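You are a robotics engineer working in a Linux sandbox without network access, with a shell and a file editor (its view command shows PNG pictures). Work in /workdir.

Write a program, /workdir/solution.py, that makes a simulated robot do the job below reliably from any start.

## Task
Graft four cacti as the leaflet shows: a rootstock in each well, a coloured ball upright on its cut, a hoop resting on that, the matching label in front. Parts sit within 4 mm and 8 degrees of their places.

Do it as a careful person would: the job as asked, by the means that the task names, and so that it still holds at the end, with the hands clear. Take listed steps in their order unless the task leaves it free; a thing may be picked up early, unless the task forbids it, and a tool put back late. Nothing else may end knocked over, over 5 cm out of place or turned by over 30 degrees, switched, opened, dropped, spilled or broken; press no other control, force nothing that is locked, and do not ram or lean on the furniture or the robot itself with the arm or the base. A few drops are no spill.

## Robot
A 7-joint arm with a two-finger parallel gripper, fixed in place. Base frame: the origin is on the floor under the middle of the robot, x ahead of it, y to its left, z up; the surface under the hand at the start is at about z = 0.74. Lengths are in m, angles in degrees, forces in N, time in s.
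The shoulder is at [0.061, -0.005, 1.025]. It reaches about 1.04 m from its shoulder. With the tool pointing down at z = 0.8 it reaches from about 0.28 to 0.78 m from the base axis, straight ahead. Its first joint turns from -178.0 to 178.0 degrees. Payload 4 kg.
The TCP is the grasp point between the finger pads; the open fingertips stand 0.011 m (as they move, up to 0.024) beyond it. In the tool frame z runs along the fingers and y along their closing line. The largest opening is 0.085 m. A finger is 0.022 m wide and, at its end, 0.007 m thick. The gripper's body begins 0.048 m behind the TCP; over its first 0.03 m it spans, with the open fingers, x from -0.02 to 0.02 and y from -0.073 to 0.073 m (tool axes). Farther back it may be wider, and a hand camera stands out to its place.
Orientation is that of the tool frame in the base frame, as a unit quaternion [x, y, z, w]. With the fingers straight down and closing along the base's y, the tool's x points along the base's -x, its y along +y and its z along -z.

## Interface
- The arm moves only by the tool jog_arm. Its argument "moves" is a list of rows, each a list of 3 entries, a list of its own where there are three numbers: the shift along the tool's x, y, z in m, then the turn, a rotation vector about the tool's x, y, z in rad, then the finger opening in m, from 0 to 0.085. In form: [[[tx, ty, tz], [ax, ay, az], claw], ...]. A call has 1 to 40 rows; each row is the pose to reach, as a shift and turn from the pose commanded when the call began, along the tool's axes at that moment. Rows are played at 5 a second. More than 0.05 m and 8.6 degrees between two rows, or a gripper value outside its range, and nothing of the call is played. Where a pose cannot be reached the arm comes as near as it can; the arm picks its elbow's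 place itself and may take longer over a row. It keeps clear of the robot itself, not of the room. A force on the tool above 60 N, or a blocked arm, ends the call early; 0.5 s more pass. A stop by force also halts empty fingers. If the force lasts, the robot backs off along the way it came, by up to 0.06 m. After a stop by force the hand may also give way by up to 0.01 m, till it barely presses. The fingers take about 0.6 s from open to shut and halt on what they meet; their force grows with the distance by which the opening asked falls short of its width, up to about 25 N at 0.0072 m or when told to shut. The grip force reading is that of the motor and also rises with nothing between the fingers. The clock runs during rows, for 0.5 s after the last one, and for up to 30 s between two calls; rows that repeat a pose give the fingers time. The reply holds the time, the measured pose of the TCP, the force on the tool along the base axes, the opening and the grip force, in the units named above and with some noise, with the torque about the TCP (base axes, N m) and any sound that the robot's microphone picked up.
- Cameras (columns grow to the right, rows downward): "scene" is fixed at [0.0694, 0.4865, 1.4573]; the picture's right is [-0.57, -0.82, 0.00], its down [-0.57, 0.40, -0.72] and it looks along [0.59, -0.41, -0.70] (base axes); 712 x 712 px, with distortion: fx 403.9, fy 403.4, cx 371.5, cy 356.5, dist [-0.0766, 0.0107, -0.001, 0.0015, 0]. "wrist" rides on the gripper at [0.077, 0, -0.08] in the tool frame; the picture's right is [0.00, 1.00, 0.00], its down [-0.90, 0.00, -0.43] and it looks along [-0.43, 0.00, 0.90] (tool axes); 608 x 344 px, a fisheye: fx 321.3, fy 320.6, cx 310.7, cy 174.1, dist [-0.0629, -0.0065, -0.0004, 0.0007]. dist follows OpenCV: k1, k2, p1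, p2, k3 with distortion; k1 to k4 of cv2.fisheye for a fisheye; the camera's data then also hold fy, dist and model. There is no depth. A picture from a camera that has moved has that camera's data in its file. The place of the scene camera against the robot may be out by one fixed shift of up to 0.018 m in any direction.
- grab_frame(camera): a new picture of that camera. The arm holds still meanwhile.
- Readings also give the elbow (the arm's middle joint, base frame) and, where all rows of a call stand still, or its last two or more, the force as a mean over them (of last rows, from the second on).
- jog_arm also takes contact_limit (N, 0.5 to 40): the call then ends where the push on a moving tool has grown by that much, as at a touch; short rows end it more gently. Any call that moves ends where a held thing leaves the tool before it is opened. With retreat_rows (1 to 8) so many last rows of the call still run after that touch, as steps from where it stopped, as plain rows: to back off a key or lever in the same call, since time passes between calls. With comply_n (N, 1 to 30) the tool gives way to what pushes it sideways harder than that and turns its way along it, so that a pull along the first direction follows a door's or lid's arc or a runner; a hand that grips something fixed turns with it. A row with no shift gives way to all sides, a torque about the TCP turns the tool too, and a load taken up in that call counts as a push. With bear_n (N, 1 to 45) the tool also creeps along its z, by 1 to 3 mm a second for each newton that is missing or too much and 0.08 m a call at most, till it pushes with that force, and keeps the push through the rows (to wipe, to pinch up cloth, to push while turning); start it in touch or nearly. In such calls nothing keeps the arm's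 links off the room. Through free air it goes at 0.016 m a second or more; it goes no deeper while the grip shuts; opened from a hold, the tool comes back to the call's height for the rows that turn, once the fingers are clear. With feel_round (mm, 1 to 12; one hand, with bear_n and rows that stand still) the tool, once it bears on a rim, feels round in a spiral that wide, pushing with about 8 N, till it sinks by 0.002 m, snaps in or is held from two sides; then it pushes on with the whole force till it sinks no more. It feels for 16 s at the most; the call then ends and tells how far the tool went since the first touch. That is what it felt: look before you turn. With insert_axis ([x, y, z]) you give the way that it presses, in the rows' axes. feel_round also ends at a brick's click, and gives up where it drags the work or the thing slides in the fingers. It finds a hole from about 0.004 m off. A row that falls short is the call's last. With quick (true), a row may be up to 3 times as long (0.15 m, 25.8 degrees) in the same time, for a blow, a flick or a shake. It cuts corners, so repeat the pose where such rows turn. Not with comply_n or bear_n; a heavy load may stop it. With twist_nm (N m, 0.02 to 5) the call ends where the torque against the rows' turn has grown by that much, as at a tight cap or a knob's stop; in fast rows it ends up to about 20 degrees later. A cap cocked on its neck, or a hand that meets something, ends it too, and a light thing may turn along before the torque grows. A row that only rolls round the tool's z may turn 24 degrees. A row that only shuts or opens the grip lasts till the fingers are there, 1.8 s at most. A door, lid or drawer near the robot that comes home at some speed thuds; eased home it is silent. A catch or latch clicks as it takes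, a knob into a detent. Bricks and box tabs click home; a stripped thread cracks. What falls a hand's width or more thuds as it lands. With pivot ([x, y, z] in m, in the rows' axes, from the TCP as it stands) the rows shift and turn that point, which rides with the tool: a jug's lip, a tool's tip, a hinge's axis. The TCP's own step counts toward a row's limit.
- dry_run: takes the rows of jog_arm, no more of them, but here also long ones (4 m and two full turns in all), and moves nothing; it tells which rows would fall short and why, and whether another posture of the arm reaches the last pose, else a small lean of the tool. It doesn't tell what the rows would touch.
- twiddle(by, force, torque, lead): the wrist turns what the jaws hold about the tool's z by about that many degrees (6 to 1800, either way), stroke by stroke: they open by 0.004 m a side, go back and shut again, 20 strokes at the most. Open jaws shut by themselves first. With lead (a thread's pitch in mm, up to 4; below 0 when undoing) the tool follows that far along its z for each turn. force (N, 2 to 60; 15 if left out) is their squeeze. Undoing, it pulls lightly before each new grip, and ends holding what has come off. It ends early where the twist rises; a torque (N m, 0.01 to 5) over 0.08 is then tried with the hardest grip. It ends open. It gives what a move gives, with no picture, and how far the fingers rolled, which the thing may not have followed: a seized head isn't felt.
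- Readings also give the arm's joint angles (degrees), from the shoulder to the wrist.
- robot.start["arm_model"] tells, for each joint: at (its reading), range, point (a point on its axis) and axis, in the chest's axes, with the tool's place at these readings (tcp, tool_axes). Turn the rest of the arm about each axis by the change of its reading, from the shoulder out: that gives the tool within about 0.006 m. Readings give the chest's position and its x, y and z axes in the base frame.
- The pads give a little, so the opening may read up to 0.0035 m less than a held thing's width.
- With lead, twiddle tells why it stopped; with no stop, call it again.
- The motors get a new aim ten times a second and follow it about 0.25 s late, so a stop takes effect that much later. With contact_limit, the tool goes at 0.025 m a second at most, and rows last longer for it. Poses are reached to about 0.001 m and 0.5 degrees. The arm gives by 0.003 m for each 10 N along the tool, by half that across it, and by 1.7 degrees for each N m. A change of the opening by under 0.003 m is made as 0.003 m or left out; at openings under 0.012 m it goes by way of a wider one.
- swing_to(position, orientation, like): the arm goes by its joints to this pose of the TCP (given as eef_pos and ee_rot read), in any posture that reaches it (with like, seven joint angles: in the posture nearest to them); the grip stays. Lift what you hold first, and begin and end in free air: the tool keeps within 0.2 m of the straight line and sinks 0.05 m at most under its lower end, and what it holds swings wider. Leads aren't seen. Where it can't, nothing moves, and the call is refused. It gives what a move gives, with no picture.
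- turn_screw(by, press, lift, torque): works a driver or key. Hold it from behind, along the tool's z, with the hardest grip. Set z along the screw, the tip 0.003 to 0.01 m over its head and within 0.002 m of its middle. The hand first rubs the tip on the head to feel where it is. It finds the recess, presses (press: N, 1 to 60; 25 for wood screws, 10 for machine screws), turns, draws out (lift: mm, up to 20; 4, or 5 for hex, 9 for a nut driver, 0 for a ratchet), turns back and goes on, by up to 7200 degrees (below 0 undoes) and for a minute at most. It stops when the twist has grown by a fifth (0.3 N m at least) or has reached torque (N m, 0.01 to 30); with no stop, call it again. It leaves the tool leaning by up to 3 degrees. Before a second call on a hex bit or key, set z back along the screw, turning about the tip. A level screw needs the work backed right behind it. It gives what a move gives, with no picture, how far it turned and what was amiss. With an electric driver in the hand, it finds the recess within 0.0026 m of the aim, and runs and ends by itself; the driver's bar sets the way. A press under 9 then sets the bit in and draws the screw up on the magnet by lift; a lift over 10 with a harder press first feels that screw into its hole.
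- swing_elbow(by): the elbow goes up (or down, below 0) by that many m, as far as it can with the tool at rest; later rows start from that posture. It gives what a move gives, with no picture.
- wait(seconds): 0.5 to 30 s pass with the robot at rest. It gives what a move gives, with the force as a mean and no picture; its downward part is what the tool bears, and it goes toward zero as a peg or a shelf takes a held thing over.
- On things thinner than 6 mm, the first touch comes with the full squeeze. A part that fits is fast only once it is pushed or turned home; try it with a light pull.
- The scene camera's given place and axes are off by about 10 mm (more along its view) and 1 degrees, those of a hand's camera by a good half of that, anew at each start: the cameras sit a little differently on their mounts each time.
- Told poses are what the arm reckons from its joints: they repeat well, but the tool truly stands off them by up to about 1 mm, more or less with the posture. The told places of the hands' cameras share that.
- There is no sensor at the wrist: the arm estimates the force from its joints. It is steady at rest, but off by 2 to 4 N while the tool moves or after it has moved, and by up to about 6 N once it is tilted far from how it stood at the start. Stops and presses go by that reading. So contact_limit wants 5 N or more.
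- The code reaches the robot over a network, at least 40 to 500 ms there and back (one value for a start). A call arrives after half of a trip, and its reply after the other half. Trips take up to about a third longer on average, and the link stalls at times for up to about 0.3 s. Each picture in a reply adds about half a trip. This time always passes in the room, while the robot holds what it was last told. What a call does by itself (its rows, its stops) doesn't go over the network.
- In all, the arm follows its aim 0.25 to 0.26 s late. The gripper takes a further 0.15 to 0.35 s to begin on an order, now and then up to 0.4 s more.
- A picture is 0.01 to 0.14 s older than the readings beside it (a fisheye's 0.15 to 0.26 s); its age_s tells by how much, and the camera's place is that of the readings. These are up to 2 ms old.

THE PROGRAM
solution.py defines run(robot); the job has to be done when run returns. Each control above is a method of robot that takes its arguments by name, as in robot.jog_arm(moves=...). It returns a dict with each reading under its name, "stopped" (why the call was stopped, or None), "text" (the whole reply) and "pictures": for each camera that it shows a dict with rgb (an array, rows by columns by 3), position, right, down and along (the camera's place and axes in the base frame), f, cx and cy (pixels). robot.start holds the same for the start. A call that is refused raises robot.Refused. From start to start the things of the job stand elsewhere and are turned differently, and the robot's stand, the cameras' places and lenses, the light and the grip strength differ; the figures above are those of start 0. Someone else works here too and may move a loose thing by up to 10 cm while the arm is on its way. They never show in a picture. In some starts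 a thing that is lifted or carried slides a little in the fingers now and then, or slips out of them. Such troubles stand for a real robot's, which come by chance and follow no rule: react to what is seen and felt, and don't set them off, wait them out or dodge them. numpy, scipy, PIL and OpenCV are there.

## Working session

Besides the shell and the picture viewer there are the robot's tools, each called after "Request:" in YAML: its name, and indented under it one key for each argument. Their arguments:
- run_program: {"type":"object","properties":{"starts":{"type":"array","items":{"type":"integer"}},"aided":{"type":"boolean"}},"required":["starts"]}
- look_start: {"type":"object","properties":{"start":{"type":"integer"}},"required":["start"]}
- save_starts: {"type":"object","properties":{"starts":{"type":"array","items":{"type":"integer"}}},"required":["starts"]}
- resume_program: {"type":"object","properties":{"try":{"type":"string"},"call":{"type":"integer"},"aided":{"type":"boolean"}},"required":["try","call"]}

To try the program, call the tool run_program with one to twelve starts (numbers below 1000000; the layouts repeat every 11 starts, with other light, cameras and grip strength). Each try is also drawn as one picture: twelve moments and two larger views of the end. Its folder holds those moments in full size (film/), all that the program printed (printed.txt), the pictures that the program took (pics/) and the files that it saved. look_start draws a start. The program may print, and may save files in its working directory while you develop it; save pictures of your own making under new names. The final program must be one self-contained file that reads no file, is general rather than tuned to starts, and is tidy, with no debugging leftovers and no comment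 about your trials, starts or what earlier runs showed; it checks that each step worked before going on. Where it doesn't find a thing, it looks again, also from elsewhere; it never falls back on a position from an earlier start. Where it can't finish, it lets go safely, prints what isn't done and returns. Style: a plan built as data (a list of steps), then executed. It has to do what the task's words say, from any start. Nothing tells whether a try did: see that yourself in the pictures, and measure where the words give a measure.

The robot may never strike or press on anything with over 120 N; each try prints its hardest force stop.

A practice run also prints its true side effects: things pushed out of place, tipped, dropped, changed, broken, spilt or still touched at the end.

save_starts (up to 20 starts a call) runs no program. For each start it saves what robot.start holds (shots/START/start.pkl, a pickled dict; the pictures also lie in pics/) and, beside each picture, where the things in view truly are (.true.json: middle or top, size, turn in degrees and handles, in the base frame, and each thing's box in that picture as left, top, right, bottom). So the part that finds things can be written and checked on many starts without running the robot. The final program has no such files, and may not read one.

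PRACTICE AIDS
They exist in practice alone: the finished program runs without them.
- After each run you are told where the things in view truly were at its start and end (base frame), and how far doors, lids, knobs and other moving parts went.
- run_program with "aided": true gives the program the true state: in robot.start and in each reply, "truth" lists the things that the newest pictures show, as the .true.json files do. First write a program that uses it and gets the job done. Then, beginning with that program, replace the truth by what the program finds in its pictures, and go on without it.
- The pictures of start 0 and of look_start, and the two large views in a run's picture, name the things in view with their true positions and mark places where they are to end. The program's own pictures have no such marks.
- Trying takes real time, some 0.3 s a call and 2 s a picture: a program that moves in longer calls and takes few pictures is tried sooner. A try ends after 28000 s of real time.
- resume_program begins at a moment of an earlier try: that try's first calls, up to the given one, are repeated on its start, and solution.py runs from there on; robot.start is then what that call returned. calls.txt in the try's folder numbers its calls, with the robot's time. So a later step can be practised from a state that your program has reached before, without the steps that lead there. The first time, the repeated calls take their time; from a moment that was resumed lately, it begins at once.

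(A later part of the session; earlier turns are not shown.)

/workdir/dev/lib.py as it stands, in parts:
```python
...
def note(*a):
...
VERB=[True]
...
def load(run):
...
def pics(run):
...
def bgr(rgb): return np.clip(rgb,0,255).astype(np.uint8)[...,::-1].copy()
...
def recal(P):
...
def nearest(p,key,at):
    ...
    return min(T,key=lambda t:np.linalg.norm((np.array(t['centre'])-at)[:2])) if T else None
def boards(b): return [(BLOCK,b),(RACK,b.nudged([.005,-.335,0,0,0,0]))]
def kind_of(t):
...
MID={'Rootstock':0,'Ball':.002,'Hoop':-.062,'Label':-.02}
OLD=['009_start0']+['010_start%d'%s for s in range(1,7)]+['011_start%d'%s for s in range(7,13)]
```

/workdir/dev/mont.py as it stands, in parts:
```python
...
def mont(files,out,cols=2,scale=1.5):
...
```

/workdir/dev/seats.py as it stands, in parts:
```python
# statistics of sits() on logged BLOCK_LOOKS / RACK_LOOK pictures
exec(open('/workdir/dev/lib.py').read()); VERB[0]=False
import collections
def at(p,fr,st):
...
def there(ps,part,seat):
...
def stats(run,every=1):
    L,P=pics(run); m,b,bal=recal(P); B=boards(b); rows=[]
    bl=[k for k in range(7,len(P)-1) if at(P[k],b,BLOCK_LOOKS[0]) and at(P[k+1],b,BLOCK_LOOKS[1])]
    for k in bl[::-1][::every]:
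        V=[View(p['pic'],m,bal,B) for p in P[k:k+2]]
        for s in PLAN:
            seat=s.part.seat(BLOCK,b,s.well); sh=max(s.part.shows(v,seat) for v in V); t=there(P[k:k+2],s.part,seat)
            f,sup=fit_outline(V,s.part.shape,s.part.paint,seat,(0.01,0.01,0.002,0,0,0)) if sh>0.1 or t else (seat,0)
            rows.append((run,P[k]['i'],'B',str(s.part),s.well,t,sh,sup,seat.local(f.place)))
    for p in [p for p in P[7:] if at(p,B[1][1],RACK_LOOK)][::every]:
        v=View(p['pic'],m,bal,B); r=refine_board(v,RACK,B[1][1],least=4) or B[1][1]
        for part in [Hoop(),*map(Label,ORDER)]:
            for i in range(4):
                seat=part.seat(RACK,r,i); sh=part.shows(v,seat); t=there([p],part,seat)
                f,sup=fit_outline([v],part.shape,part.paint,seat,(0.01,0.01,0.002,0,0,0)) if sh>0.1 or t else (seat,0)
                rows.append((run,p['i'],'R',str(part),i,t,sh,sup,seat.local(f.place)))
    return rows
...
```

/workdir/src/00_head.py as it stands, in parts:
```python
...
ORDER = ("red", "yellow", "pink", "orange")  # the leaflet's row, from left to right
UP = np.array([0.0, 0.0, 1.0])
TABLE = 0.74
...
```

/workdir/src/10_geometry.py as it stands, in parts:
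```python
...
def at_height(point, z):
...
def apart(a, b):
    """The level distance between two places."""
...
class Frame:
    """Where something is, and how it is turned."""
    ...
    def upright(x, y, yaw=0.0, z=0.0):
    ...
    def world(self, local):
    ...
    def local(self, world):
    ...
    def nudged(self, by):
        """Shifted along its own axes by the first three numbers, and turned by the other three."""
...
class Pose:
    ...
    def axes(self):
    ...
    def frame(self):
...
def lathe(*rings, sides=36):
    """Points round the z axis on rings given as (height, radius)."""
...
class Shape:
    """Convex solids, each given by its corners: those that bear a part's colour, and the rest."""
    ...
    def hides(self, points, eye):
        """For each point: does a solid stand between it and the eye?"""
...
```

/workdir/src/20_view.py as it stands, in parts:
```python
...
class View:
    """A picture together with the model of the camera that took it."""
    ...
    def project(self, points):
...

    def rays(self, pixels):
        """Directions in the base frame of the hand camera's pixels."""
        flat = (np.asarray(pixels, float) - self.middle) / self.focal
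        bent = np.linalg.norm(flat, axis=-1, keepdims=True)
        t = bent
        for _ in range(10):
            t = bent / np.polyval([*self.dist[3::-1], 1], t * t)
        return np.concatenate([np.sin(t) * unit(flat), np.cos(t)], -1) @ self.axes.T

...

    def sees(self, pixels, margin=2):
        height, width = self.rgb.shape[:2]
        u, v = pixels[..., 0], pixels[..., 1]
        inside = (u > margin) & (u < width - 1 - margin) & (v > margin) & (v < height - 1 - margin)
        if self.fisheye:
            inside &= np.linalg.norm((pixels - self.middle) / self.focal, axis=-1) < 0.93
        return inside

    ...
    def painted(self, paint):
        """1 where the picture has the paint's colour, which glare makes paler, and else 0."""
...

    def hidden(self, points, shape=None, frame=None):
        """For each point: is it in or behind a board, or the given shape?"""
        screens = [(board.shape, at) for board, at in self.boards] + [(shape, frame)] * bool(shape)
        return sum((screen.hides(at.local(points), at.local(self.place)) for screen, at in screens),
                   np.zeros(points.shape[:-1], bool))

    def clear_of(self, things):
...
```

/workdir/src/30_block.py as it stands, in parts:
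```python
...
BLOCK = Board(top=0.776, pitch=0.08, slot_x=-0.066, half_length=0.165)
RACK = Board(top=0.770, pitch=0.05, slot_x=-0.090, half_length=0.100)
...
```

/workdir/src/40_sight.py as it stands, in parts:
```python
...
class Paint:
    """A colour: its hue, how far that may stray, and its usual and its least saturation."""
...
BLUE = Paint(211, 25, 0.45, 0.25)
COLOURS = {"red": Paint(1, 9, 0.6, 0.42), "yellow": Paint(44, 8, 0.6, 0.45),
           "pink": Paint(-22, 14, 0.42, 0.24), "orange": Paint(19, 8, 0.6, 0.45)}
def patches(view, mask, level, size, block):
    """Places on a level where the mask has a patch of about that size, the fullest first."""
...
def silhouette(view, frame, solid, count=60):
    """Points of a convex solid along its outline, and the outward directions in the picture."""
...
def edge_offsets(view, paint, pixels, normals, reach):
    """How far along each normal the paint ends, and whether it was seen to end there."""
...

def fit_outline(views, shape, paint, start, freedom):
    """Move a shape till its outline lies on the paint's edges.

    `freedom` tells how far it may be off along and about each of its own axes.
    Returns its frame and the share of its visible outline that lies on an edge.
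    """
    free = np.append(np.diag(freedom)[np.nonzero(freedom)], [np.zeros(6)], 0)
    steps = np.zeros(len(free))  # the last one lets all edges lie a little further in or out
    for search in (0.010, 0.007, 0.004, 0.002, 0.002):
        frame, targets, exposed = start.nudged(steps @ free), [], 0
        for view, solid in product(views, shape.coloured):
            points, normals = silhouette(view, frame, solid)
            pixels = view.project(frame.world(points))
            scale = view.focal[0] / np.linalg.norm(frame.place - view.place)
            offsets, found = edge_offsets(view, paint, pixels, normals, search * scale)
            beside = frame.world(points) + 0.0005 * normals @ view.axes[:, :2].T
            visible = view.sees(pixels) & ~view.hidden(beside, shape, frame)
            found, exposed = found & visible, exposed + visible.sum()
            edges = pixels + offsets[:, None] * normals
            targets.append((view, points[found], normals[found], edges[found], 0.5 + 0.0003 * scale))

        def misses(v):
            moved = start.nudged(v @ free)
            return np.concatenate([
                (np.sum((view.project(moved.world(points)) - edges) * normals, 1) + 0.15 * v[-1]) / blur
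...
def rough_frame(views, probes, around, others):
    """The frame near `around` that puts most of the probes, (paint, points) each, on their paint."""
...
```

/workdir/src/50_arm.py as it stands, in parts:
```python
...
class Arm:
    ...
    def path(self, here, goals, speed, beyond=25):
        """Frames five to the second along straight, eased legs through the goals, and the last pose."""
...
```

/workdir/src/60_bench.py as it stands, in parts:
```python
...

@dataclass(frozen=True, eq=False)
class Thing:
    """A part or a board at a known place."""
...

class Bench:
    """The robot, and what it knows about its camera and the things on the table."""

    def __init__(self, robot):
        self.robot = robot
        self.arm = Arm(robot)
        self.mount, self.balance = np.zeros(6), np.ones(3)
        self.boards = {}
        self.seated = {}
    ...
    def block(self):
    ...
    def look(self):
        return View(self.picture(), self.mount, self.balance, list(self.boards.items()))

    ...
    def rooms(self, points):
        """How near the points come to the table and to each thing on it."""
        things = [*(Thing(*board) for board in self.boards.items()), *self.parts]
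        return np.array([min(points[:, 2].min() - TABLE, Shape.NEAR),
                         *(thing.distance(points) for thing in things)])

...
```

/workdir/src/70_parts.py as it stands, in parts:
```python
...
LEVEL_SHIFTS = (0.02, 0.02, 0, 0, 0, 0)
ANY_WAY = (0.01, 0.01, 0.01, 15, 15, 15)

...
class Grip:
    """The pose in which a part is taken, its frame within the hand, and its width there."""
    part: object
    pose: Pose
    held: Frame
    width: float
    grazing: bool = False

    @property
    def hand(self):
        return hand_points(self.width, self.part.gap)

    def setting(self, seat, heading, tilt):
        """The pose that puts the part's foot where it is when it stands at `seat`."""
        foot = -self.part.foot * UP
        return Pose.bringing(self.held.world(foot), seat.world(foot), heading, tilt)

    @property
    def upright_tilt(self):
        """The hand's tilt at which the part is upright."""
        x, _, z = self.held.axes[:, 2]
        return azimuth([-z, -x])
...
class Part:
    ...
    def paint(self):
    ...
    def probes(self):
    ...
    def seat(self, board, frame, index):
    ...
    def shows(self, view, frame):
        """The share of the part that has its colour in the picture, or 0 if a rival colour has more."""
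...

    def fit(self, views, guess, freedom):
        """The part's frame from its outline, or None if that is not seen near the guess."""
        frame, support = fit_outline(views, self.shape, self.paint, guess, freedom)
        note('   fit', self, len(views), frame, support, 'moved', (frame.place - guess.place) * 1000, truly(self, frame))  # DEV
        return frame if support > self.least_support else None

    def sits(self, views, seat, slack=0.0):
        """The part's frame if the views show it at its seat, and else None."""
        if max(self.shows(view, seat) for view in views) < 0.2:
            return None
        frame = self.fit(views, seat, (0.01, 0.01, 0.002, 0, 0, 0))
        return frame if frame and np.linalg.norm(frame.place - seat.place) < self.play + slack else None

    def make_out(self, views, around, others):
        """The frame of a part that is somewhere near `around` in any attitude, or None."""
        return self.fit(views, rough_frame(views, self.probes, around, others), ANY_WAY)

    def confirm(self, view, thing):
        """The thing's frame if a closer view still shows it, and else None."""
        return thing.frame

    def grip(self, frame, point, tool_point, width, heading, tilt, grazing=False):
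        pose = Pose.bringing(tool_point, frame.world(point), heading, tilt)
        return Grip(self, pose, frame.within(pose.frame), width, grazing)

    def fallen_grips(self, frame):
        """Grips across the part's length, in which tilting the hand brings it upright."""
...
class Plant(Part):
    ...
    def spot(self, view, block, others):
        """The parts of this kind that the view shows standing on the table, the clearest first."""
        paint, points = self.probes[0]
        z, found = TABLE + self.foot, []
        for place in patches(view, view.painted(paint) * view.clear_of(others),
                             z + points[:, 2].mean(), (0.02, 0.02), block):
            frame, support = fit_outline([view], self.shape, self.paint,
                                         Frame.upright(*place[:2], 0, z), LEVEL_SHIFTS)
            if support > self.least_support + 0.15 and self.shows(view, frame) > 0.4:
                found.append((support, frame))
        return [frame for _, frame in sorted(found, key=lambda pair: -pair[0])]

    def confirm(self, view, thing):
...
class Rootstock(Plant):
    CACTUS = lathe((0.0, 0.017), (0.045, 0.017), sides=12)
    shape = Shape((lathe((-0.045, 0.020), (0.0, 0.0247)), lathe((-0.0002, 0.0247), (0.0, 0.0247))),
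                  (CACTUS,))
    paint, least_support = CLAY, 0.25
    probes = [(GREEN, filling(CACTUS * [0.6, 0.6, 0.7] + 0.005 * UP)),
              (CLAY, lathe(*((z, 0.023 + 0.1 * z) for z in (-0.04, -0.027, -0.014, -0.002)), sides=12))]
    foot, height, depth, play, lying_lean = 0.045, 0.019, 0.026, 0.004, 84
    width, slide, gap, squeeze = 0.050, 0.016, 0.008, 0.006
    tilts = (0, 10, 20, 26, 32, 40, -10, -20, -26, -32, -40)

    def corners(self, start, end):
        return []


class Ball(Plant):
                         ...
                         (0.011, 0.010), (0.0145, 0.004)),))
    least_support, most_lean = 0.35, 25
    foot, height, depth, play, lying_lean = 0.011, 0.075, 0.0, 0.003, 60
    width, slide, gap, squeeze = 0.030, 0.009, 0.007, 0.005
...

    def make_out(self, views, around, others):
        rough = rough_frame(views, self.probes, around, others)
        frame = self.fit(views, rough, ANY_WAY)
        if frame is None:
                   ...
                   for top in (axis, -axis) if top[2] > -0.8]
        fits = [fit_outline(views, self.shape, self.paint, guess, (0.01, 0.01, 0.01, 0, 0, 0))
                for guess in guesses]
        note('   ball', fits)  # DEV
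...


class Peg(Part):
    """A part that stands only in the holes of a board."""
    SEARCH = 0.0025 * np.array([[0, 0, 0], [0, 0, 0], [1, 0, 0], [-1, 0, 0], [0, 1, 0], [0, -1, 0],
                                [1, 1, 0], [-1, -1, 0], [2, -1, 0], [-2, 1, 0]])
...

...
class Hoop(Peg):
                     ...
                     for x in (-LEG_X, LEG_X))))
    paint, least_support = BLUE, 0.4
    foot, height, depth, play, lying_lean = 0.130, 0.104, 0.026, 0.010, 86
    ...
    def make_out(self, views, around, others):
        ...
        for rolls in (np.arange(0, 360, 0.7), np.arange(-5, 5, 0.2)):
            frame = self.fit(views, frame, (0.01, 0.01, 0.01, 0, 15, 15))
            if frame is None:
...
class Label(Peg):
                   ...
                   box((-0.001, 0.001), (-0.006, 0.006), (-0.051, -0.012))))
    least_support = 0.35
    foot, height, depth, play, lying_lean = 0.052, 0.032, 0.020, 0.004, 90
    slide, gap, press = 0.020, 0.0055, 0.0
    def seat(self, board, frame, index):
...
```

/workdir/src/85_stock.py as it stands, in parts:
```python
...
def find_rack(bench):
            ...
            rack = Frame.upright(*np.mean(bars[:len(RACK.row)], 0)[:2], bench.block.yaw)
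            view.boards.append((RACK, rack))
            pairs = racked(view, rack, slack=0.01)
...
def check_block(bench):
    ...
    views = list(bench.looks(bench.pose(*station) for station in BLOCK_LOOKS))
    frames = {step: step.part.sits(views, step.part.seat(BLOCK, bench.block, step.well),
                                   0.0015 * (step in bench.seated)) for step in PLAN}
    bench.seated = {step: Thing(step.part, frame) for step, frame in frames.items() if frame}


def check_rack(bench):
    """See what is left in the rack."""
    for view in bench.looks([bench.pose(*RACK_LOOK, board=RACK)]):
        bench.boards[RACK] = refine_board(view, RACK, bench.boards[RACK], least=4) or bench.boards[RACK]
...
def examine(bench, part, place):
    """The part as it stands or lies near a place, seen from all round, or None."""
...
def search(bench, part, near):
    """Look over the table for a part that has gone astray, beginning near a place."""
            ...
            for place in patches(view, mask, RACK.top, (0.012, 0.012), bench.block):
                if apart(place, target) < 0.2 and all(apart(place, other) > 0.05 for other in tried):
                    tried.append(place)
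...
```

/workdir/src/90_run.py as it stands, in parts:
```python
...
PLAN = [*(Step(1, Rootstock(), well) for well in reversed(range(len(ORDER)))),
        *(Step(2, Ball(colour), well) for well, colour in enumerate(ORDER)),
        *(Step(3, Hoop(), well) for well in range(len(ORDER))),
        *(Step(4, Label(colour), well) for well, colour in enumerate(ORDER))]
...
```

View /workdir/v/m1.png

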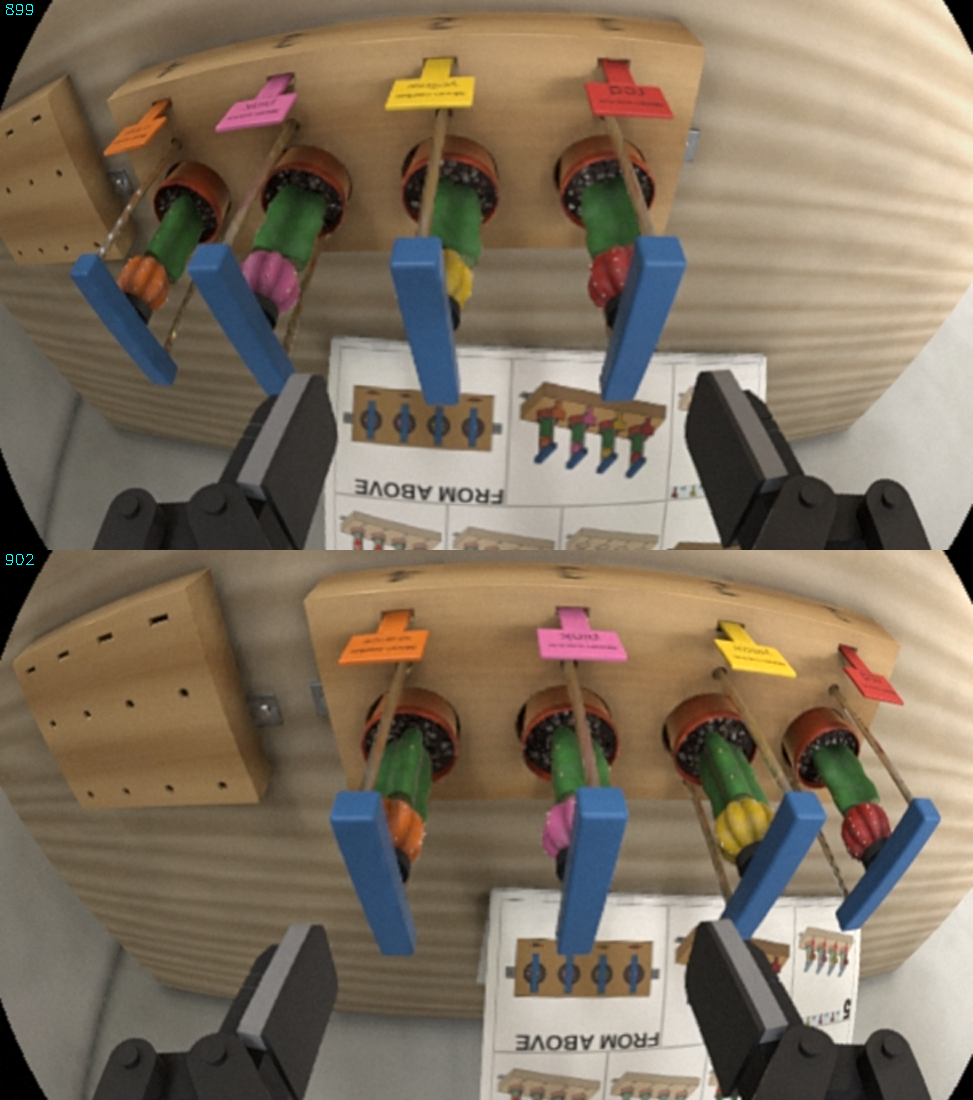

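```bash
cd /workdir && export OMP_NUM_THREADS=1 && python3 - <<'E'
def sub(p,a,b,n=1):
    s=open(p).read(); assert a in s,(p,a); open(p,'w').write(s.replace(a,b) if n==0 else s.replace(a,b,n))
sub('src/20_view.py','''    def hidden(self, points, shape=None, frame=None):
        """For each point: is it in or behind a board, or the given shape?"""
        screens = [(board.shape, at) for board, at in self.boards] + [(shape, frame)] * bool(shape)
        return sum((screen.hides(at.local(points), at.local(self.place)) for screen, at in screens),
                   np.zeros(points.shape[:-1], bool))
''','''    def hidden(self, points, things):
        """For each point: is it in or behind a board or one of the things?"""
        return np.any([thing.kind.shape.hides(thing.frame.local(points), thing.frame.local(self.place))
                       for thing in (*self.boards, *things)], 0)
''')
s=open('src/20_view.py').read()
a=s.index('    def rays('); b=s.index('    def sees(')
open('dev/rays.txt','w').write(s[a:b])
open('src/20_view.py','w').write(s[:a]+s[b:])
sub('src/40_sight.py','''def fit_outline(views, shape, paint, start, freedom):
    """Move a shape till its outline lies on the paint's edges.

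    `freedom` tells how far it may be off along and about each of its own axes.
''','''def fit_outline(views, part, start, freedom, others=()):
    """Move a part till its outline, where no others hide it, lies on the edges of its paint.

    `freedom` tells how far it may be off along and about each of its own axes.
''')
sub('src/40_sight.py','product(views, shape.coloured)','product(views, part.shape.coloured)')
sub('src/40_sight.py','edge_offsets(view, paint, pixels, normals, search * scale)','edge_offsets(view, part.paint, pixels, normals, search * scale)')
sub('src/40_sight.py','view.hidden(beside, shape, frame)','view.hidden(beside, [Thing(part, frame), *others])')
s=open('src/60_bench.py').read()
a=s.index('@dataclass(frozen=True, eq=False)\nclass Thing'); b=s.index('class Bench')
thing=s[a:b]; open('src/60_bench.py','w').write(s[:a]+s[b:])
s=open('src/10_geometry.py').read().replace('\n\n\n\ndef box','\n\n\ndef box')
open('src/10_geometry.py','w').write(s.rstrip('\n')+'\n\n\n'+thing.rstrip('\n')+'\n\n')
sub('src/60_bench.py','list(self.boards.items()))','self.fixtures)')
sub('src/60_bench.py','''    @property
    def parts(self):''','''    @property
    def fixtures(self):
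        return [Thing(board, frame) for board, frame in self.boards.items()]

    @property
    def parts(self):''')
sub('src/60_bench.py','''        things = [*(Thing(*board) for board in self.boards.items()), *self.parts]
''','')
sub('src/60_bench.py','for thing in things)])','for thing in self.fixtures + self.parts)])')
p='src/70_parts.py'
sub(p,'def fit(self, views, guess, freedom):','def fit(self, views, guess, freedom, others=()):')
sub(p,'fit_outline(views, self.shape, self.paint, guess, freedom)','fit_outline(views, self, guess, freedom, others)')
sub(p,'def sits(self, views, seat, slack=0.0):','def sits(self, views, seat, slack, others=()):')
sub(p,'self.fit(views, seat, (0.01, 0.01, 0.002, 0, 0, 0))','self.fit(views, seat, (0.01, 0.01, 0.002, 0, 0, 0), others)')
sub(p,'around, others), ANY_WAY)','around, others), ANY_WAY, others)')
sub(p,'''fit_outline([view], self.shape, self.paint,
                                         Frame.upright(*place[:2], 0, z), LEVEL_SHIFTS)''','fit_outline([view], self, Frame.upright(*place[:2], 0, z), LEVEL_SHIFTS)')
sub(p,'self.fit(views, rough, ANY_WAY)','self.fit(views, rough, ANY_WAY, others)')
sub(p,'''fit_outline(views, self.shape, self.paint, guess, (0.01, 0.01, 0.01, 0, 0, 0))
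                for guess in guesses]''','fit_outline(views, self, guess, (0.01, 0.01, 0.01, 0, 0, 0), others) for guess in guesses]')
sub(p,'(0.01, 0.01, 0.01, 0, 15, 15))','(0.01, 0.01, 0.01, 0, 15, 15), others)')
p='src/85_stock.py'
sub(p,'view.boards.append((RACK, rack))','view.boards.append(Thing(RACK, rack))')
sub(p,'''    frames = {step: step.part.sits(views, step.part.seat(BLOCK, bench.block, step.well),
                                   0.0015 * (step in bench.seated)) for step in PLAN}
''','''    row = [Thing(step.part, step.part.seat(BLOCK, bench.block, step.well)) for step in PLAN]
    frames = {step: step.part.sits(views, thing.frame, 0.0015 * (step in bench.seated), set(row) - {thing})
              for step, thing in zip(PLAN, row)}
''')
p='dev/seats.py'
sub(p,'fit_outline(V,s.part.shape,s.part.paint,seat,(0.01,0.01,0.002,0,0,0))','fit_outline(V,s.part,seat,(0.01,0.01,0.002,0,0,0),[Thing(o.part,o.part.seat(BLOCK,b,o.well)) for o in PLAN if o!=s])')
sub(p,'fit_outline([v],part.shape,part.paint,seat','fit_outline([v],part,seat')
sub(p,'B[1][1]','B[1].frame',0)
sub('dev/lib.py','[(BLOCK,b),(RACK,b.nudged([.005,-.335,0,0,0,0]))]','[Thing(BLOCK,b),Thing(RACK,b.nudged([.005,-.335,0,0,0,0]))]')
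open('dev/ed.py','w').write('''def sub(p,a,b,n=1):
    p=p if '/' in p else __import__('glob').glob('/workdir/src/'+p+'*')[0]
    s=open(p).read(); assert a in s,(p,a); open(p,'w').write(s.replace(a,b) if n==0 else s.replace(a,b,n))
def between(p,a,b,new):
    p=p if '/' in p else __import__('glob').glob('/workdir/src/'+p+'*')[0]
    s=open(p).read(); i=s.index(a); j=s.index(b,i) if b else len(s); open(p,'w').write(s[:i]+new+s[j:])
''')
E
grep -n "on_level\|\.rays" src/*.py; time python3 dev/seats.py 1 012
```

```text
('B', 'ball', False) 26 shows max 0.00 sup max 0.00 ('012_start8', 235, 'B', 'orange ball', 3)
('B', 'ball', True) 54 shows 0.52/0.70 sup 0.60/0.78 d min [-2.3 -2.5 -2.7] max [4.9 0.7 2.4] ('012_start8', 877, 'B', 'yellow ball', 1) ('012_start8', 773, 'B', 'yellow ball', 1)
('B', 'hoop', False) 47 shows max 0.00 sup max 0.00 ('012_start8', 682, 'B', 'hoop', 3)
('B', 'hoop', True) 33 shows 0.70/0.77 sup 0.80/0.86 d min [-1.9 -0.9 -0.1] max [0.4 0.3 1.2] ('012_start8', 899, 'B', 'hoop', 0) ('012_start8', 459, 'B', 'hoop', 1)
('B', 'label', False) 70 shows max 0.01 sup max 0.00 ('012_start8', 459, 'B', 'orange label', 3)
('B', 'label', True) 10 shows 0.40/0.59 sup 0.82/0.83 d min [-0.2 -0.7 -0.6] max [2.7 0.2 1.2] ('012_start8', 899, 'B', 'red label', 0) ('012_start8', 899, 'B', 'red label', 0)
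('B', 'rootstock', False) 10 shows max 0.00 sup max 0.00 ('012_start8', 151, 'B', 'rootstock', 0)
('B', 'rootstock', True) 70 shows 0.82/0.90 sup 0.38/0.66 d min [ -7.3  -0.2 -10.8] max [ 0.7  1.8 -0.5] ('012_start8', 235, 'B', 'rootstock', 2) ('012_start8', 311, 'B', 'rootstock', 2)
('R', 'hoop', False) 33 shows max 0.00 sup max 0.00 ('012_start8', 315, 'R', 'hoop', 0)
('R', 'hoop', True) 23 shows 0.47/0.58 sup 0.80/0.90 d min [-2.7 -5.   1.6] max [-1.1  6.8  3.4] ('012_start8', 441, 'R', 'hoop', 2) ('012_start8', 463, 'R', 'hoop', 2)
('R', 'label', False) 179 shows max 0.01 sup max 0.00 ('012_start8', 778, 'R', 'orange label', 1)
('R', 'label', True) 45 shows 0.42/0.60 sup 0.45/0.84 d min [-0.9 -0.3  0. ] max [3.1 0.9 3.1] ('012_start8', 545, 'R', 'red label', 1) ('012_start8', 723, 'R', 'yellow label', 3)
real	0m18.034s
user	0m18.036s
sys	0m0.219s
```

```bash
cd /workdir && export OMP_NUM_THREADS=1 && python3 - <<'E'
exec(open('dev/ed.py').read())
sub('40','    for search in (0.010, 0.007, 0.004, 0.002, 0.002):\n','    for search in np.minimum([0.010, 0.007, 0.004, 0.002, 0.002], max(freedom[:3])):\n')
sub('70','(0.01, 0.01, 0.002, 0, 0, 0), others','SEATED, others')
sub('70','ANY_WAY = ','SEATED = (0.003, 0.003, 0.001, 0, 0, 0)\nANY_WAY = ')
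sub('dev/seats.py','(0.01,0.01,0.002,0,0,0)','SEATED',0)
E
python3 dev/seats.py 1 012 | grep True; python3 - <<'E'
import pickle,numpy as np
R=pickle.load(open('/tmp/seats.pkl','rb'))
for r in R:
    if 'ball' in r[3] and r[5] and r[1] in (311,337,773,899): print(r[1],r[3],(r[5][0]*1000).round(1),r[5][1],round(r[7],2),(r[8]*1000).round(1))
E
```

```text
('B', 'ball', True) 54 shows 0.52/0.70 sup 0.63/0.78 d min [-1.8 -2.3 -1.9] max [4.1 0.5 2.1] ('012_start8', 877, 'B', 'yellow ball', 1) ('012_start8', 541, 'B', 'yellow ball', 1)
('B', 'hoop', True) 33 shows 0.70/0.77 sup 0.81/0.87 d min [-1.8 -0.9 -0. ] max [0.4 0.3 1.1] ('012_start8', 899, 'B', 'hoop', 0) ('012_start8', 877, 'B', 'hoop', 1)
('B', 'label', True) 10 shows 0.40/0.59 sup 0.82/0.84 d min [-0.2 -0.7 -0.4] max [2.8 0.2 0.9] ('012_start8', 899, 'B', 'red label', 0) ('012_start8', 899, 'B', 'red label', 0)
('B', 'rootstock', True) 70 shows 0.82/0.90 sup 0.59/0.65 d min [-2.3 -0.  -2. ] max [ 0.5  1.8 -0.4] ('012_start8', 235, 'B', 'rootstock', 2) ('012_start8', 235, 'B', 'rootstock', 3)
('R', 'hoop', True) 23 shows 0.47/0.58 sup 0.82/0.90 d min [-1.2 -5.3  0.8] max [-0.3  6.1  1.9] ('012_start8', 441, 'R', 'hoop', 2) ('012_start8', 19, 'R', 'hoop', 2)
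('R', 'label', True) 45 shows 0.42/0.60 sup 0.47/0.85 d min [-0.3 -0.6  0. ] max [3.8 0.5 1. ] ('012_start8', 545, 'R', 'red label', 1) ('012_start8', 723, 'R', 'yellow label', 3)
899 red ball [-0.4 -1.1 -0. ] 0 0.99 [-0.9 -1.9  1.8]
899 yellow ball [-0.7 -1.1 -0. ] 0 0.74 [ 2.9 -0.1 -1.1]
899 pink ball [ 0.  -0.1 -0. ] 0 0.78 [ 3.7 -0.9 -1.4]
899 orange ball [-0.2 -1.1 -0. ] 0 0.79 [-0.9  0.3  0.8]
773 red ball [-0.4 -1.1 -0. ] 0 0.96 [-1.1 -2.3  1.7]
773 yellow ball [-0.7 -1.1 -0. ] 0 0.7 [ 2.5 -0.3 -1.3]
773 pink ball [ 0.  -0.1 -0. ] 0 0.78 [ 3.5 -1.1 -1.6]
773 orange ball [-0.2 -1.1 -0. ] 0 0.86 [-0.8  0.1  0.6]
311 red ball [-0.4 -1.1 -0. ] 0 0.96 [-1.2 -2.   1.7]
311 yellow ball [-0.7 -1.1 -0. ] 0 0.74 [ 2.8 -0.  -1.1]
311 pink ball [ 0.  -0.1 -0. ] 0 0.78 [ 3.6 -0.9 -1.5]
311 orange ball [-0.2 -1.1 -0. ] 0 0.75 [-1.   0.2  0.5]
```

```bash
cd /workdir && export OMP_NUM_THREADS=1 && cat >> dev/lib.py <<'E'
def show(view,part,frames,half=40,k=4,others=(),reach=0.003):
    c=view.project(frames[0].world(part.middle)); x0,y0=np.round(c-half).astype(int)
    M=np.float32([[k,0,-x0*k+(k-1)/2],[0,k,-y0*k+(k-1)/2]]); im=cv2.warpAffine(bgr(view.rgb),M,(2*half*k,2*half*k),flags=cv2.INTER_CUBIC)
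    for f,col in zip(frames,[(0,255,0),(255,255,0),(255,0,255)]):
        for s in part.shape.solids:
            p,n=silhouette(view,f,s); w=f.world(p); px=view.project(w)
            vis=~view.hidden(w+0.0005*n@view.axes[:,:2].T,[Thing(part,f),*others])
            for q in px[vis]@M[:,:2].T+M[:,2]: cv2.circle(im,tuple(np.round(q).astype(int)),1 if k>2 else 0,col,-1)
    return im
E
cat > dev/tmp.py <<'E'
exec(open('/workdir/dev/lib.py').read()); VERB[0]=False
L,P=pics('012_start8'); m,b,bal=recal(P); B=boards(b)
k=[p['i'] for p in P].index(311); V=[View(p['pic'],m,bal,B) for p in P[k:k+2]]; ims=[]
for v in V:
  for s in PLAN[4:8]:
    seat=s.part.seat(BLOCK,b,s.well); O=[Thing(o.part,o.part.seat(BLOCK,b,o.well)) for o in PLAN if o!=s]
    f,sup=fit_outline(V,s.part,seat,SEATED,O); t=nearest(P[k],str(s.part).replace(' ball',' cactus'),seat.place)
    ims.append(show(v,s.part,[f,Frame(np.array(t['centre'])-[0,0,.002],np.eye(3))],30,5,O))
mont(ims,'/workdir/v/m1.png',4,1)
E
python3 dev/tmp.py
```

```text
(no output)
```

View /workdir/v/m1.png

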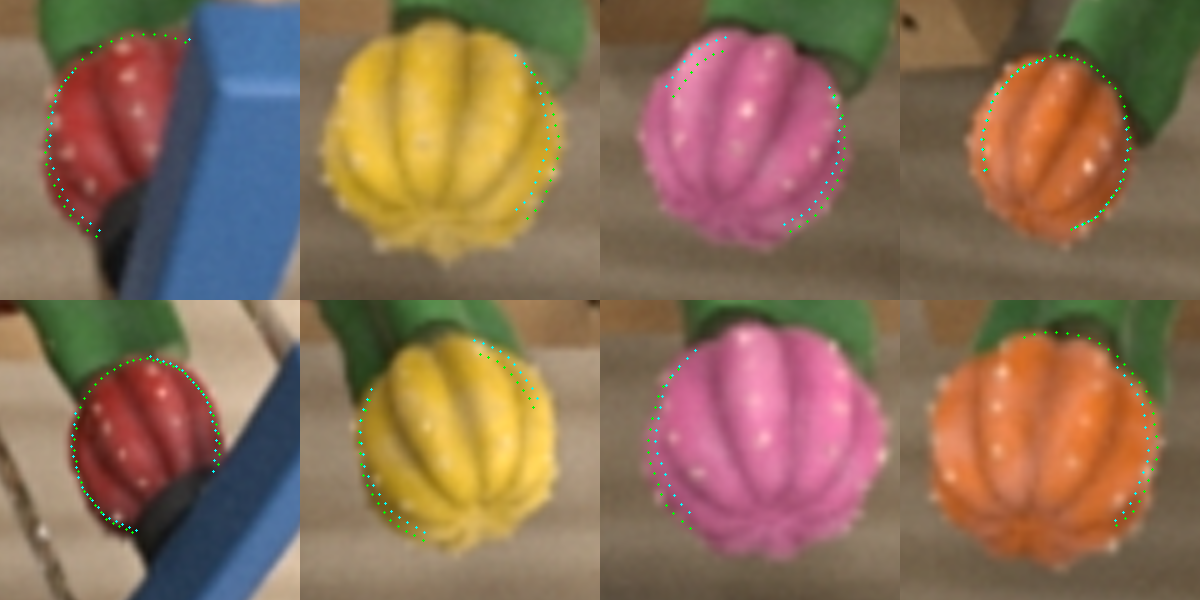

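```bash
cd /workdir && export OMP_NUM_THREADS=1 && python3 - <<'E'
exec(open('dev/ed.py').read())
between('85','    row = [Thing(step.part','\n\ndef check_rack','''    before, bench.seated = bench.seated, {}
    for step in reversed(PLAN):
        seat = step.part.seat(BLOCK, bench.block, step.well)
        frame = step.part.sits(views, seat, 0.002 * (step in before), bench.seated.values())
        if frame:
            bench.seated[step] = Thing(step.part, frame)
''')
sub('dev/seats.py','for o in PLAN if o!=s]','for o in PLAN[PLAN.index(s)+1:] if there(P[k:k+2],o.part,o.part.seat(BLOCK,b,o.well))]')
E
cat > dev/tmp.py <<'E'
exec(open('/workdir/dev/lib.py').read()); VERB[0]=False
import multiprocessing as mp
def job(run):
    L,P=pics(run); m,b,bal=recal(P); B=boards(b); out=[]
    for p in P[7:60]:
        if p['reading']['opening']<0.04: continue
        v=View(p['pic'],m,bal,B)
        if any('hoop' in t['name'] and abs(b.local(t['centre'])[1])<.17 for t in p['truth']): break
        for t in p['truth']:
            k=kind_of(t)
            if not isinstance(k,Ball) or t['tilt']>3: continue
            f=Frame(np.array(t['centre'])-[0,0,.002],np.eye(3)); d=np.linalg.norm(f.place-v.place)
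            if d>0.3 or k.shows(v,f)<0.85: continue
            f2,sup=fit_outline([v],k,f,(.003,.003,0,0,0,0))
            pt,n=silhouette(v,f,k.shape.solids[0]); px=v.project(f.world(pt)); o,fo=edge_offsets(v,k.paint,px,n,3)
            out+=[(z,oo*d/v.focal[0],d) for z,oo in zip(pt[fo,2],o[fo])]
    return out
with mp.Pool(2) as pool: R=np.array(sum(pool.map(job,OLD[:8]+['012_start8']),[]))
for z in np.arange(-.012,.016,.002):
    print('%.0f'%(z*1000+1),*['%4d %.2f'%(len(s),np.median(s)*1000) if len(s) else '-' for lo,hi in((0,.2),(.2,.3)) for s in [R[(R[:,0]>=z)&(R[:,0]<z+.002)&(R[:,2]>lo)&(R[:,2]<=hi),1]]])
E
python3 dev/tmp.py
```

```text
-11  116 0.06  883 -0.08
-9   12 0.11  171 0.20
-7   14 0.20  147 0.39
-5 1139 0.31 1967 0.23
-3  103 0.87  277 0.50
-1   94 0.85  259 0.55
1  856 0.92 2501 0.53
3  117 1.36  321 1.15
5   80 1.36  285 1.33
7   82 1.34  256 1.56
9   84 1.55  238 1.79
11  629 1.48 1555 1.59
13 -   27 1.80
15 -   43 1.25
```

```bash
cd /workdir && export OMP_NUM_THREADS=1 && python3 - <<'E'
exec(open('dev/ed.py').read())
between('70','    shape = Shape((lathe((-0.011, 0.010)','    least_support, most_lean','''    shape = Shape((lathe((-0.011, 0.0100), (-0.006, 0.0135), (-0.002, 0.0147), (0.002, 0.0151),
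                         (0.006, 0.0145), (0.011, 0.0118), (0.015, 0.0065)),))
''')
E
python3 dev/tmp.py; python3 dev/seats.py 1 012 | grep True; cat dev/det.py
```

```text
-11   86 0.16  783 -0.16
-9    7 0.07  119 0.17
-7   19 -0.00  139 0.07
-5  913 0.04 1306 0.10
-3   77 0.35  204 0.15
-1  486 0.42 1084 0.07
1   74 0.44  219 0.16
3  567 0.22 1529 -0.04
5  115 0.23  244 0.09
7  100 0.33  238 0.35
9   82 0.34  220 0.43
11  981 0.19 1567 0.34
13    2 1.08   76 0.58
15   14 0.61  197 0.35
('B', 'ball', True) 54 shows 0.60/0.76 sup 0.80/0.93 d min [-1.7 -1.6 -1.7] max [0.6 0.1 1.1] ('012_start8', 541, 'B', 'pink ball', 2) ('012_start8', 682, 'B', 'yellow ball', 1)
('B', 'hoop', True) 33 shows 0.70/0.77 sup 0.81/0.87 d min [-1.8 -0.9 -0. ] max [0.4 0.3 1.1] ('012_start8', 899, 'B', 'hoop', 0) ('012_start8', 877, 'B', 'hoop', 1)
('B', 'label', True) 10 shows 0.40/0.59 sup 0.82/0.84 d min [-0.2 -0.7 -0.4] max [2.8 0.2 0.9] ('012_start8', 899, 'B', 'red label', 0) ('012_start8', 899, 'B', 'red label', 0)
('B', 'rootstock', True) 70 shows 0.82/0.90 sup 0.59/0.65 d min [-2.3  0.  -2.2] max [ 0.4  1.8 -0.5] ('012_start8', 235, 'B', 'rootstock', 2) ('012_start8', 130, 'B', 'rootstock', 3)
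('R', 'hoop', True) 23 shows 0.47/0.58 sup 0.82/0.90 d min [-1.2 -5.3  0.8] max [-0.3  6.1  1.9] ('012_start8', 441, 'R', 'hoop', 2) ('012_start8', 19, 'R', 'hoop', 2)
('R', 'label', True) 45 shows 0.42/0.60 sup 0.47/0.85 d min [-0.3 -0.6  0. ] max [3.8 0.5 1. ] ('012_start8', 545, 'R', 'red label', 1) ('012_start8', 723, 'R', 'yellow label', 3)
exec(open('/workdir/dev/lib.py').read())
from multiprocessing import Pool
cal=pickle.load(open('dev/cal.pkl','rb'))
def job(run):
    cv2.setNumThreads(1)
    m,b,g=cal[run]; L,P=pics(run); b=Frame.upright(*b); out=[]
    for k,p in enumerate(P):
        v=View(p['pic'],m,g); jobs=[]
        if k in (0,8,9,10):
            jobs+=[('root',GREEN,0.812,(.026,.026),POT,CLAY,.785,[.02,.02,0,0,0,0])]
            jobs+=[(c+' cactus',q,0.753,(.024,.024),BALL,q,.751,[.02,.02,0,0,0,0]) for c,q in COLOURS.items()]
        if k in (6,7):
            jobs+=[('hoop',BLUE,.874,(.09,.014),HOOP,BLUE,.874,[.02,.02,0,0,0,5])]
            jobs+=[(c+' plant',q,.802,(.008,.032),LABEL,q,.802,[.02,.02,0,0,0,5]) for c,q in COLOURS.items() if k==7]
        for name,q,lev,size,shape,paint,z,free in jobs:
            T=[np.array(t['centre']) for t in p['truth'] if name in t['name']]; hit=set()
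            for c in patches(v,q,lev,size,b):
                f,s=fit_outline([v],shape,paint,Frame.upright(*c[:2],b.yaw,z),free)
                d=[np.linalg.norm((t-f.place)[:2]) for t in T]
                if d and min(d)<.012:
                    i=int(np.argmin(d)); hit.add(i); out.append((name,'ok',s,((f.place-T[i])@b.axes)[:2]*1e3,run,k,f.yaw-b.yaw))
                else: out.append((name,'false',s,v.project(f.place),run,k))
            for i,t in enumerate(T):
                px=v.project(at_height(t,z))
                if i not in hit and v.sees(px,15) and px[1]<225: out.append((name,'miss',0,px,run,k))
    return out
R=sum(Pool(8).map(job,list(cal)),[])
for n in sorted(set(r[0] for r in R)):
    ok=[r for r in R if r[:2]==(n,'ok')]; good=[r for r in ok if r[2]>.4]; e=np.array([r[3] for r in good])
    print(n,len(ok),'support',np.percentile([r[2] for r in ok],[0,10,50,90]).round(2),'err',e.mean(0).round(1),e.std(0).round(1),abs(e).max(0).round(1))
    F=sorted([r for r in R if r[:2]==(n,'false')],key=lambda r:-r[2])
    print('   false',len(F),*['%.2f@%s/%d%s'%(r[2],r[4][9:],r[5],r[3].round()) for r in F[:3]],'miss',*['%s/%d%s'%(r[4][9:],r[5],r[3].round()) for r in R if r[:2]==(n,'miss')])
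```

```bash
cd /workdir && export OMP_NUM_THREADS=1 && cat > dev/det.py <<'E'
exec(open('/workdir/dev/lib.py').read()); VERB[0]=False
from multiprocessing import Pool
def job(run):
    cv2.setNumThreads(1)
    L,P=pics(run); m,b,g=recal(P); out=[]
    for k in (8,9,10):
        p=P[k]; v=View(p['pic'],m,g,boards(b))
        if p['reading']['opening']<0.08: continue
        for part in [Rootstock(),*map(Ball,ORDER)]:
            name=str(part); T=[np.array(t['centre']) for t in p['truth'] if kind_of(t)==part]; hit=set()
            paint,points=part.probes[0]; z=TABLE+part.foot
            for c in patches(v,v.painted(paint),z+points[:,2].mean(),(.02,.02),b):
                f,s=fit_outline([v],part,Frame.upright(*c[:2],0,z),LEVEL_SHIFTS); sh=part.shows(v,f)
                d=[np.linalg.norm((t-f.place)[:2]) for t in T]
                if d and min(d)<.012:
                    i=int(np.argmin(d)); hit.add(i); out.append((name,'ok',s,((f.place-T[i])@b.axes)[:2]*1e3,run,k,sh,v.sees(v.project(f.world(part.shape.points))).mean()))
                else: out.append((name,'false',s,v.project(f.place),run,k,sh))
            for i,t in enumerate(T):
                px=v.project(at_height(t,z))
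                if i not in hit and v.sees(px,15) and px[1]<225: out.append((name,'miss',0,px,run,k))
    return out
R=sum(Pool(2).map(job,OLD+['012_start8']),[])
for n in sorted(set(r[0] for r in R)):
    ok=[r for r in R if r[:2]==(n,'ok')]; good=[r for r in ok if r[2]>.5 and r[6]>.6]; e=np.array([r[3] for r in good])
    print(n,len(ok),len(good),'support',np.percentile([r[2] for r in ok],[0,10,50,90]).round(2),'shows',np.percentile([r[6] for r in ok],[0,10,50]).round(2),'err',e.mean(0).round(1),e.std(0).round(1),abs(e).max(0).round(1))
    F=sorted([r for r in R if r[:2]==(n,'false') and r[6]>.3],key=lambda r:-r[2])
    print('   false',len(F),*['%.2f,%.2f@%s/%d%s'%(r[2],r[6],r[4][9:],r[5],r[3].round()) for r in F[:3]],'miss',*['%s/%d%s'%(r[4][9:],r[5],r[3].round()) for r in R if r[:2]==(n,'miss')])
E
time python3 dev/det.py
```

```text
orange ball 9 8 support [0.78 0.9  0.97 1.  ] shows [0.57 0.75 0.97] err [0.1 0.1] [0.3 0.5] [0.5 0.9]
   false 34 0.58,0.87@3/8[212. 185.] 0.58,0.95@11/8[147. 150.] 0.58,0.88@11/8[300. 219.] miss
pink ball 15 15 support [0.67 0.77 0.95 1.  ] shows [0.7  0.74 0.85] err [-0.5  0.1] [0.8 0.7] [1.8 1.6]
   false 0 miss 5/8[399. 212.]
red ball 10 10 support [0.83 0.92 0.98 1.  ] shows [0.75 0.86 0.92] err [ 0.3 -0.5] [0.6 0.9] [1.  2.2]
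   false 0 miss
rootstock 65 65 support [0.56 0.66 0.81 0.96] shows [0.8 1.  1. ] err [-0.7 -0.7] [1.  1.1] [3.3 3.5]
   false 56 0.26,0.38@8/8[510.  98.] 0.25,0.32@8/8[520.  77.] 0.20,0.58@5/8[421.  84.] miss 5/8[387. 184.] 12/8[335.  41.]
yellow ball 3 2 support [0.83 0.86 0.98 1.  ] shows [0.35 0.48 0.98] err [0.1 0. ] [0.2 0.3] [0.2 0.4]
   false 0 miss
real	0m21.837s
user	0m35.939s
sys	0m0.946s
```

```bash
cd /workdir && export OMP_NUM_THREADS=1 && python3 - <<'E'
exec(open('dev/ed.py').read())
sub('40','Paint(44, 8, 0.6, 0.45)','Paint(47, 11, 0.6, 0.45)')
sub('70','CLAY, 0.25','CLAY, 0.35')
sub('70','least_support, most_lean = 0.35, 25','least_support, most_lean = 0.55, 25')
sub('70','BLUE, 0.4','BLUE, 0.45')
sub('70','    least_support = 0.35\n','    least_support = 0.4\n')
between('70','    def make_out(self, views, around, others):\n        """The frame of','    def confirm(self, view, thing):\n        """The thing','''    def make_out(self, views, around, others):
        """The frame of a part that is somewhere near `around` in any attitude, or None."""
        rough = rough_frame(views, self.probes, around, others)
        return self.best_fit(views, [replace(rough, place=rough.place + shift) for shift in
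                                     0.014 * np.array([0 * UP, -UP, *rough.axes[:, 2] * [[1], [-1]]])],
                             ANY_WAY, others)

    def best_fit(self, views, guesses, freedom, others):
        fits = [fit_outline(views, self, guess, freedom, others) for guess in guesses]
        note('   fits', fits)  # DEV
        return self.fit(views, max(fits, key=lambda fit: fit[1])[0], freedom, others)

''')
between('70','        fits = [fit_outline(views, self, guess, (0.01, 0.01, 0.01, 0, 0, 0)','\n\nclass Peg','        return self.best_fit(views, guesses, (0.01, 0.01, 0.01, 0, 0, 0), others)\n')
sub('85','if apart(place, target) < 0.2 and all(apart(place, other) > 0.05 for other in tried):','''if (apart(place, target) < 0.2 and bench.block.local(place)[0] < 0.2
                        and all(apart(place, other) > 0.05 for other in tried)):''')
E
cat > dev/exam.py <<'E'
# replay the examine() calls of runs
exec(open('/workdir/dev/lib.py').read())
import re
def cases(run):
    out=[]; ps=[]
    for l in open('/workdir/runs/%s/out.txt'%run):
        m=re.search(r'\[pic (\d+)',l)
        if m: ps.append(int(m.group(1)))
        m=re.search(r'   fit (\w+ )?\w+ (\d) F',l)
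        if m: n=int(m.group(2))
        m=re.search(r'examined (?:(\w+) )?(\w+) \[(.*?)\]',l)
        if m: out.append((globals()[m.group(2).title()](m.group(1) or ''),np.array(m.group(3).split(),float),ps[-max(n,4):]))
    return out
def true_things(P,b,skip):
    out=[]
    for t in {(t['name'],tuple(np.round(t['centre'],3))):t for p in P for t in p['truth']}.values():
        k=kind_of(t)
        if t['tilt']<5 and not (skip and t['centre']==skip['centre']): out.append(Thing(k,Frame.upright(*t['centre'][:2],b.yaw,t['centre'][2]-MID[type(k).__name__])))
    return out
def job(run,key,draw=True):
    cv2.setNumThreads(1); VERB[0]=False
    L,P=pics(run); m,b,bal=recal(P); out=[]
    for part,place,ps in cases(run):
        if key not in str(part)+'@%d'%ps[-1]: continue
        Q=[p for p in P if p['i'] in ps]; V=[View(p['pic'],m,bal,boards(b)) for p in Q]
        T=[t for p in Q for t in p['truth'] if kind_of(t)==part and apart(np.array(t['centre']),place)<0.13]
        t=min(T,key=lambda t:apart(np.array(t['centre']),place)-(t['tilt']>5)) if T else None
        O=true_things(Q,b,t); VERB[0]='@' in key; f=part.make_out(V,place,O); VERB[0]=False
        msg='%s@%d %s '%(run,ps[-1],part)
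        if f: msg+='sup %.2f lean %.0f '%(fit_outline(V,part,f,SEATED,O)[1],f.lean)
        else: msg+='NONE '
        if t: msg+='| true at %s tilt %s '%(b.local(t['centre']).round(3),t['tilt'])
        if t and f: msg+='err %s'%((np.array(t['centre'])-f.world([0,0,MID[type(part).__name__]]))*1000).round(1)
        g=f or Frame(np.array(t['centre']) if t else place,np.eye(3))
        half=dict(Ball=30,Label=50,Rootstock=75,Hoop=150)[type(part).__name__]
        out.append((msg,[show(v,part,[g],half,150//half,O) for v in V[:4]]))
    return out
if __name__=='__main__':
    runs=sorted(os.path.basename(d) for a in sys.argv[2:] for d in glob.glob('/workdir/runs/'+a+('' if 'start' in a else '_*')))
    import multiprocessing as mp
    with mp.Pool(2) as pool: R=sum(pool.starmap(job,[(r,sys.argv[1]) for r in runs]),[])
    for msg,_ in R: print(msg)
    if R: mont(sum([i for _,i in R[-4:]],[]),'/workdir/v/m1.png',4,1)
E
time python3 dev/exam.py '' 012
```

```text
012_start8@54 yellow label NONE 
012_start8@91 yellow label sup 0.80 lean 1 | true at [-0.084 -0.41   0.782] tilt 0 err [ 0.9 -0.3  0.3]
012_start8@293 yellow label sup 0.71 lean 4 | true at [-0.084 -0.41   0.782] tilt 0 err [ 1.8 -0.   0.7]
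012_start8@340 yellow label NONE 
012_start8@375 yellow label sup 0.75 lean 3 | true at [-0.084 -0.41   0.782] tilt 0 err [ 1.6 -0.1  0.8]
012_start8@414 pink label NONE | true at [-0.084 -0.26   0.782] tilt 0 
012_start8@491 yellow label NONE 
012_start8@523 yellow label sup 0.82 lean 4 | true at [-0.084 -0.41   0.782] tilt 0 err [ 1.9 -0.1  0.9]
012_start8@582 yellow label NONE 
012_start8@598 yellow label sup 0.85 lean 4 | true at [-0.084 -0.41   0.782] tilt 0 err [ 1.9 -0.4  0.7]
012_start8@664 yellow label sup 0.96 lean 90 | true at [-0.054 -0.533  0.741] tilt 90 err [0.3 0.6 0. ]
012_start8@701 yellow label sup 0.79 lean 4 | true at [-0.083 -0.41   0.782] tilt 3 err [ 0.1 -0.   1.1]
012_start8@756 yellow label sup 0.80 lean 7 | true at [-0.083 -0.41   0.782] tilt 3 err [1.3 0.2 0.9]
012_start8@803 yellow label NONE 
012_start8@838 yellow label sup 0.81 lean 7 | true at [-0.083 -0.41   0.782] tilt 3 err [ 1.2 -0.2  0.9]
real	0m28.888s
user	0m28.266s
sys	0m0.555s
```

```bash
cd /workdir && export OMP_NUM_THREADS=1 && python3 dev/exam.py '@414' 012 | cut -c1-400
```

```text
   fits [(F(0.4436 -0.4111 0.8007 y-8.5 l68.3), np.float64(0.3602150537634409)), (F(0.4437 -0.4110 0.8011 y-8.4 l68.8), np.float64(0.3567567567567568)), (F(0.4436 -0.4112 0.8007 y-8.7 l68.9), np.float64(0.34946236559139787)), (F(0.4441 -0.4080 0.8003 y-7.7 l55.9), np.float64(0.36178107606679033))]
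   fit pink label 5 F(0.4436 -0.4111 0.8006 y-8.6 l68.4) 0.35842293906810035 moved [-0.5052 -3.0827  0.3256] 
012_start8@414 pink label NONE | true at [-0.084 -0.26   0.782] tilt 0 
```

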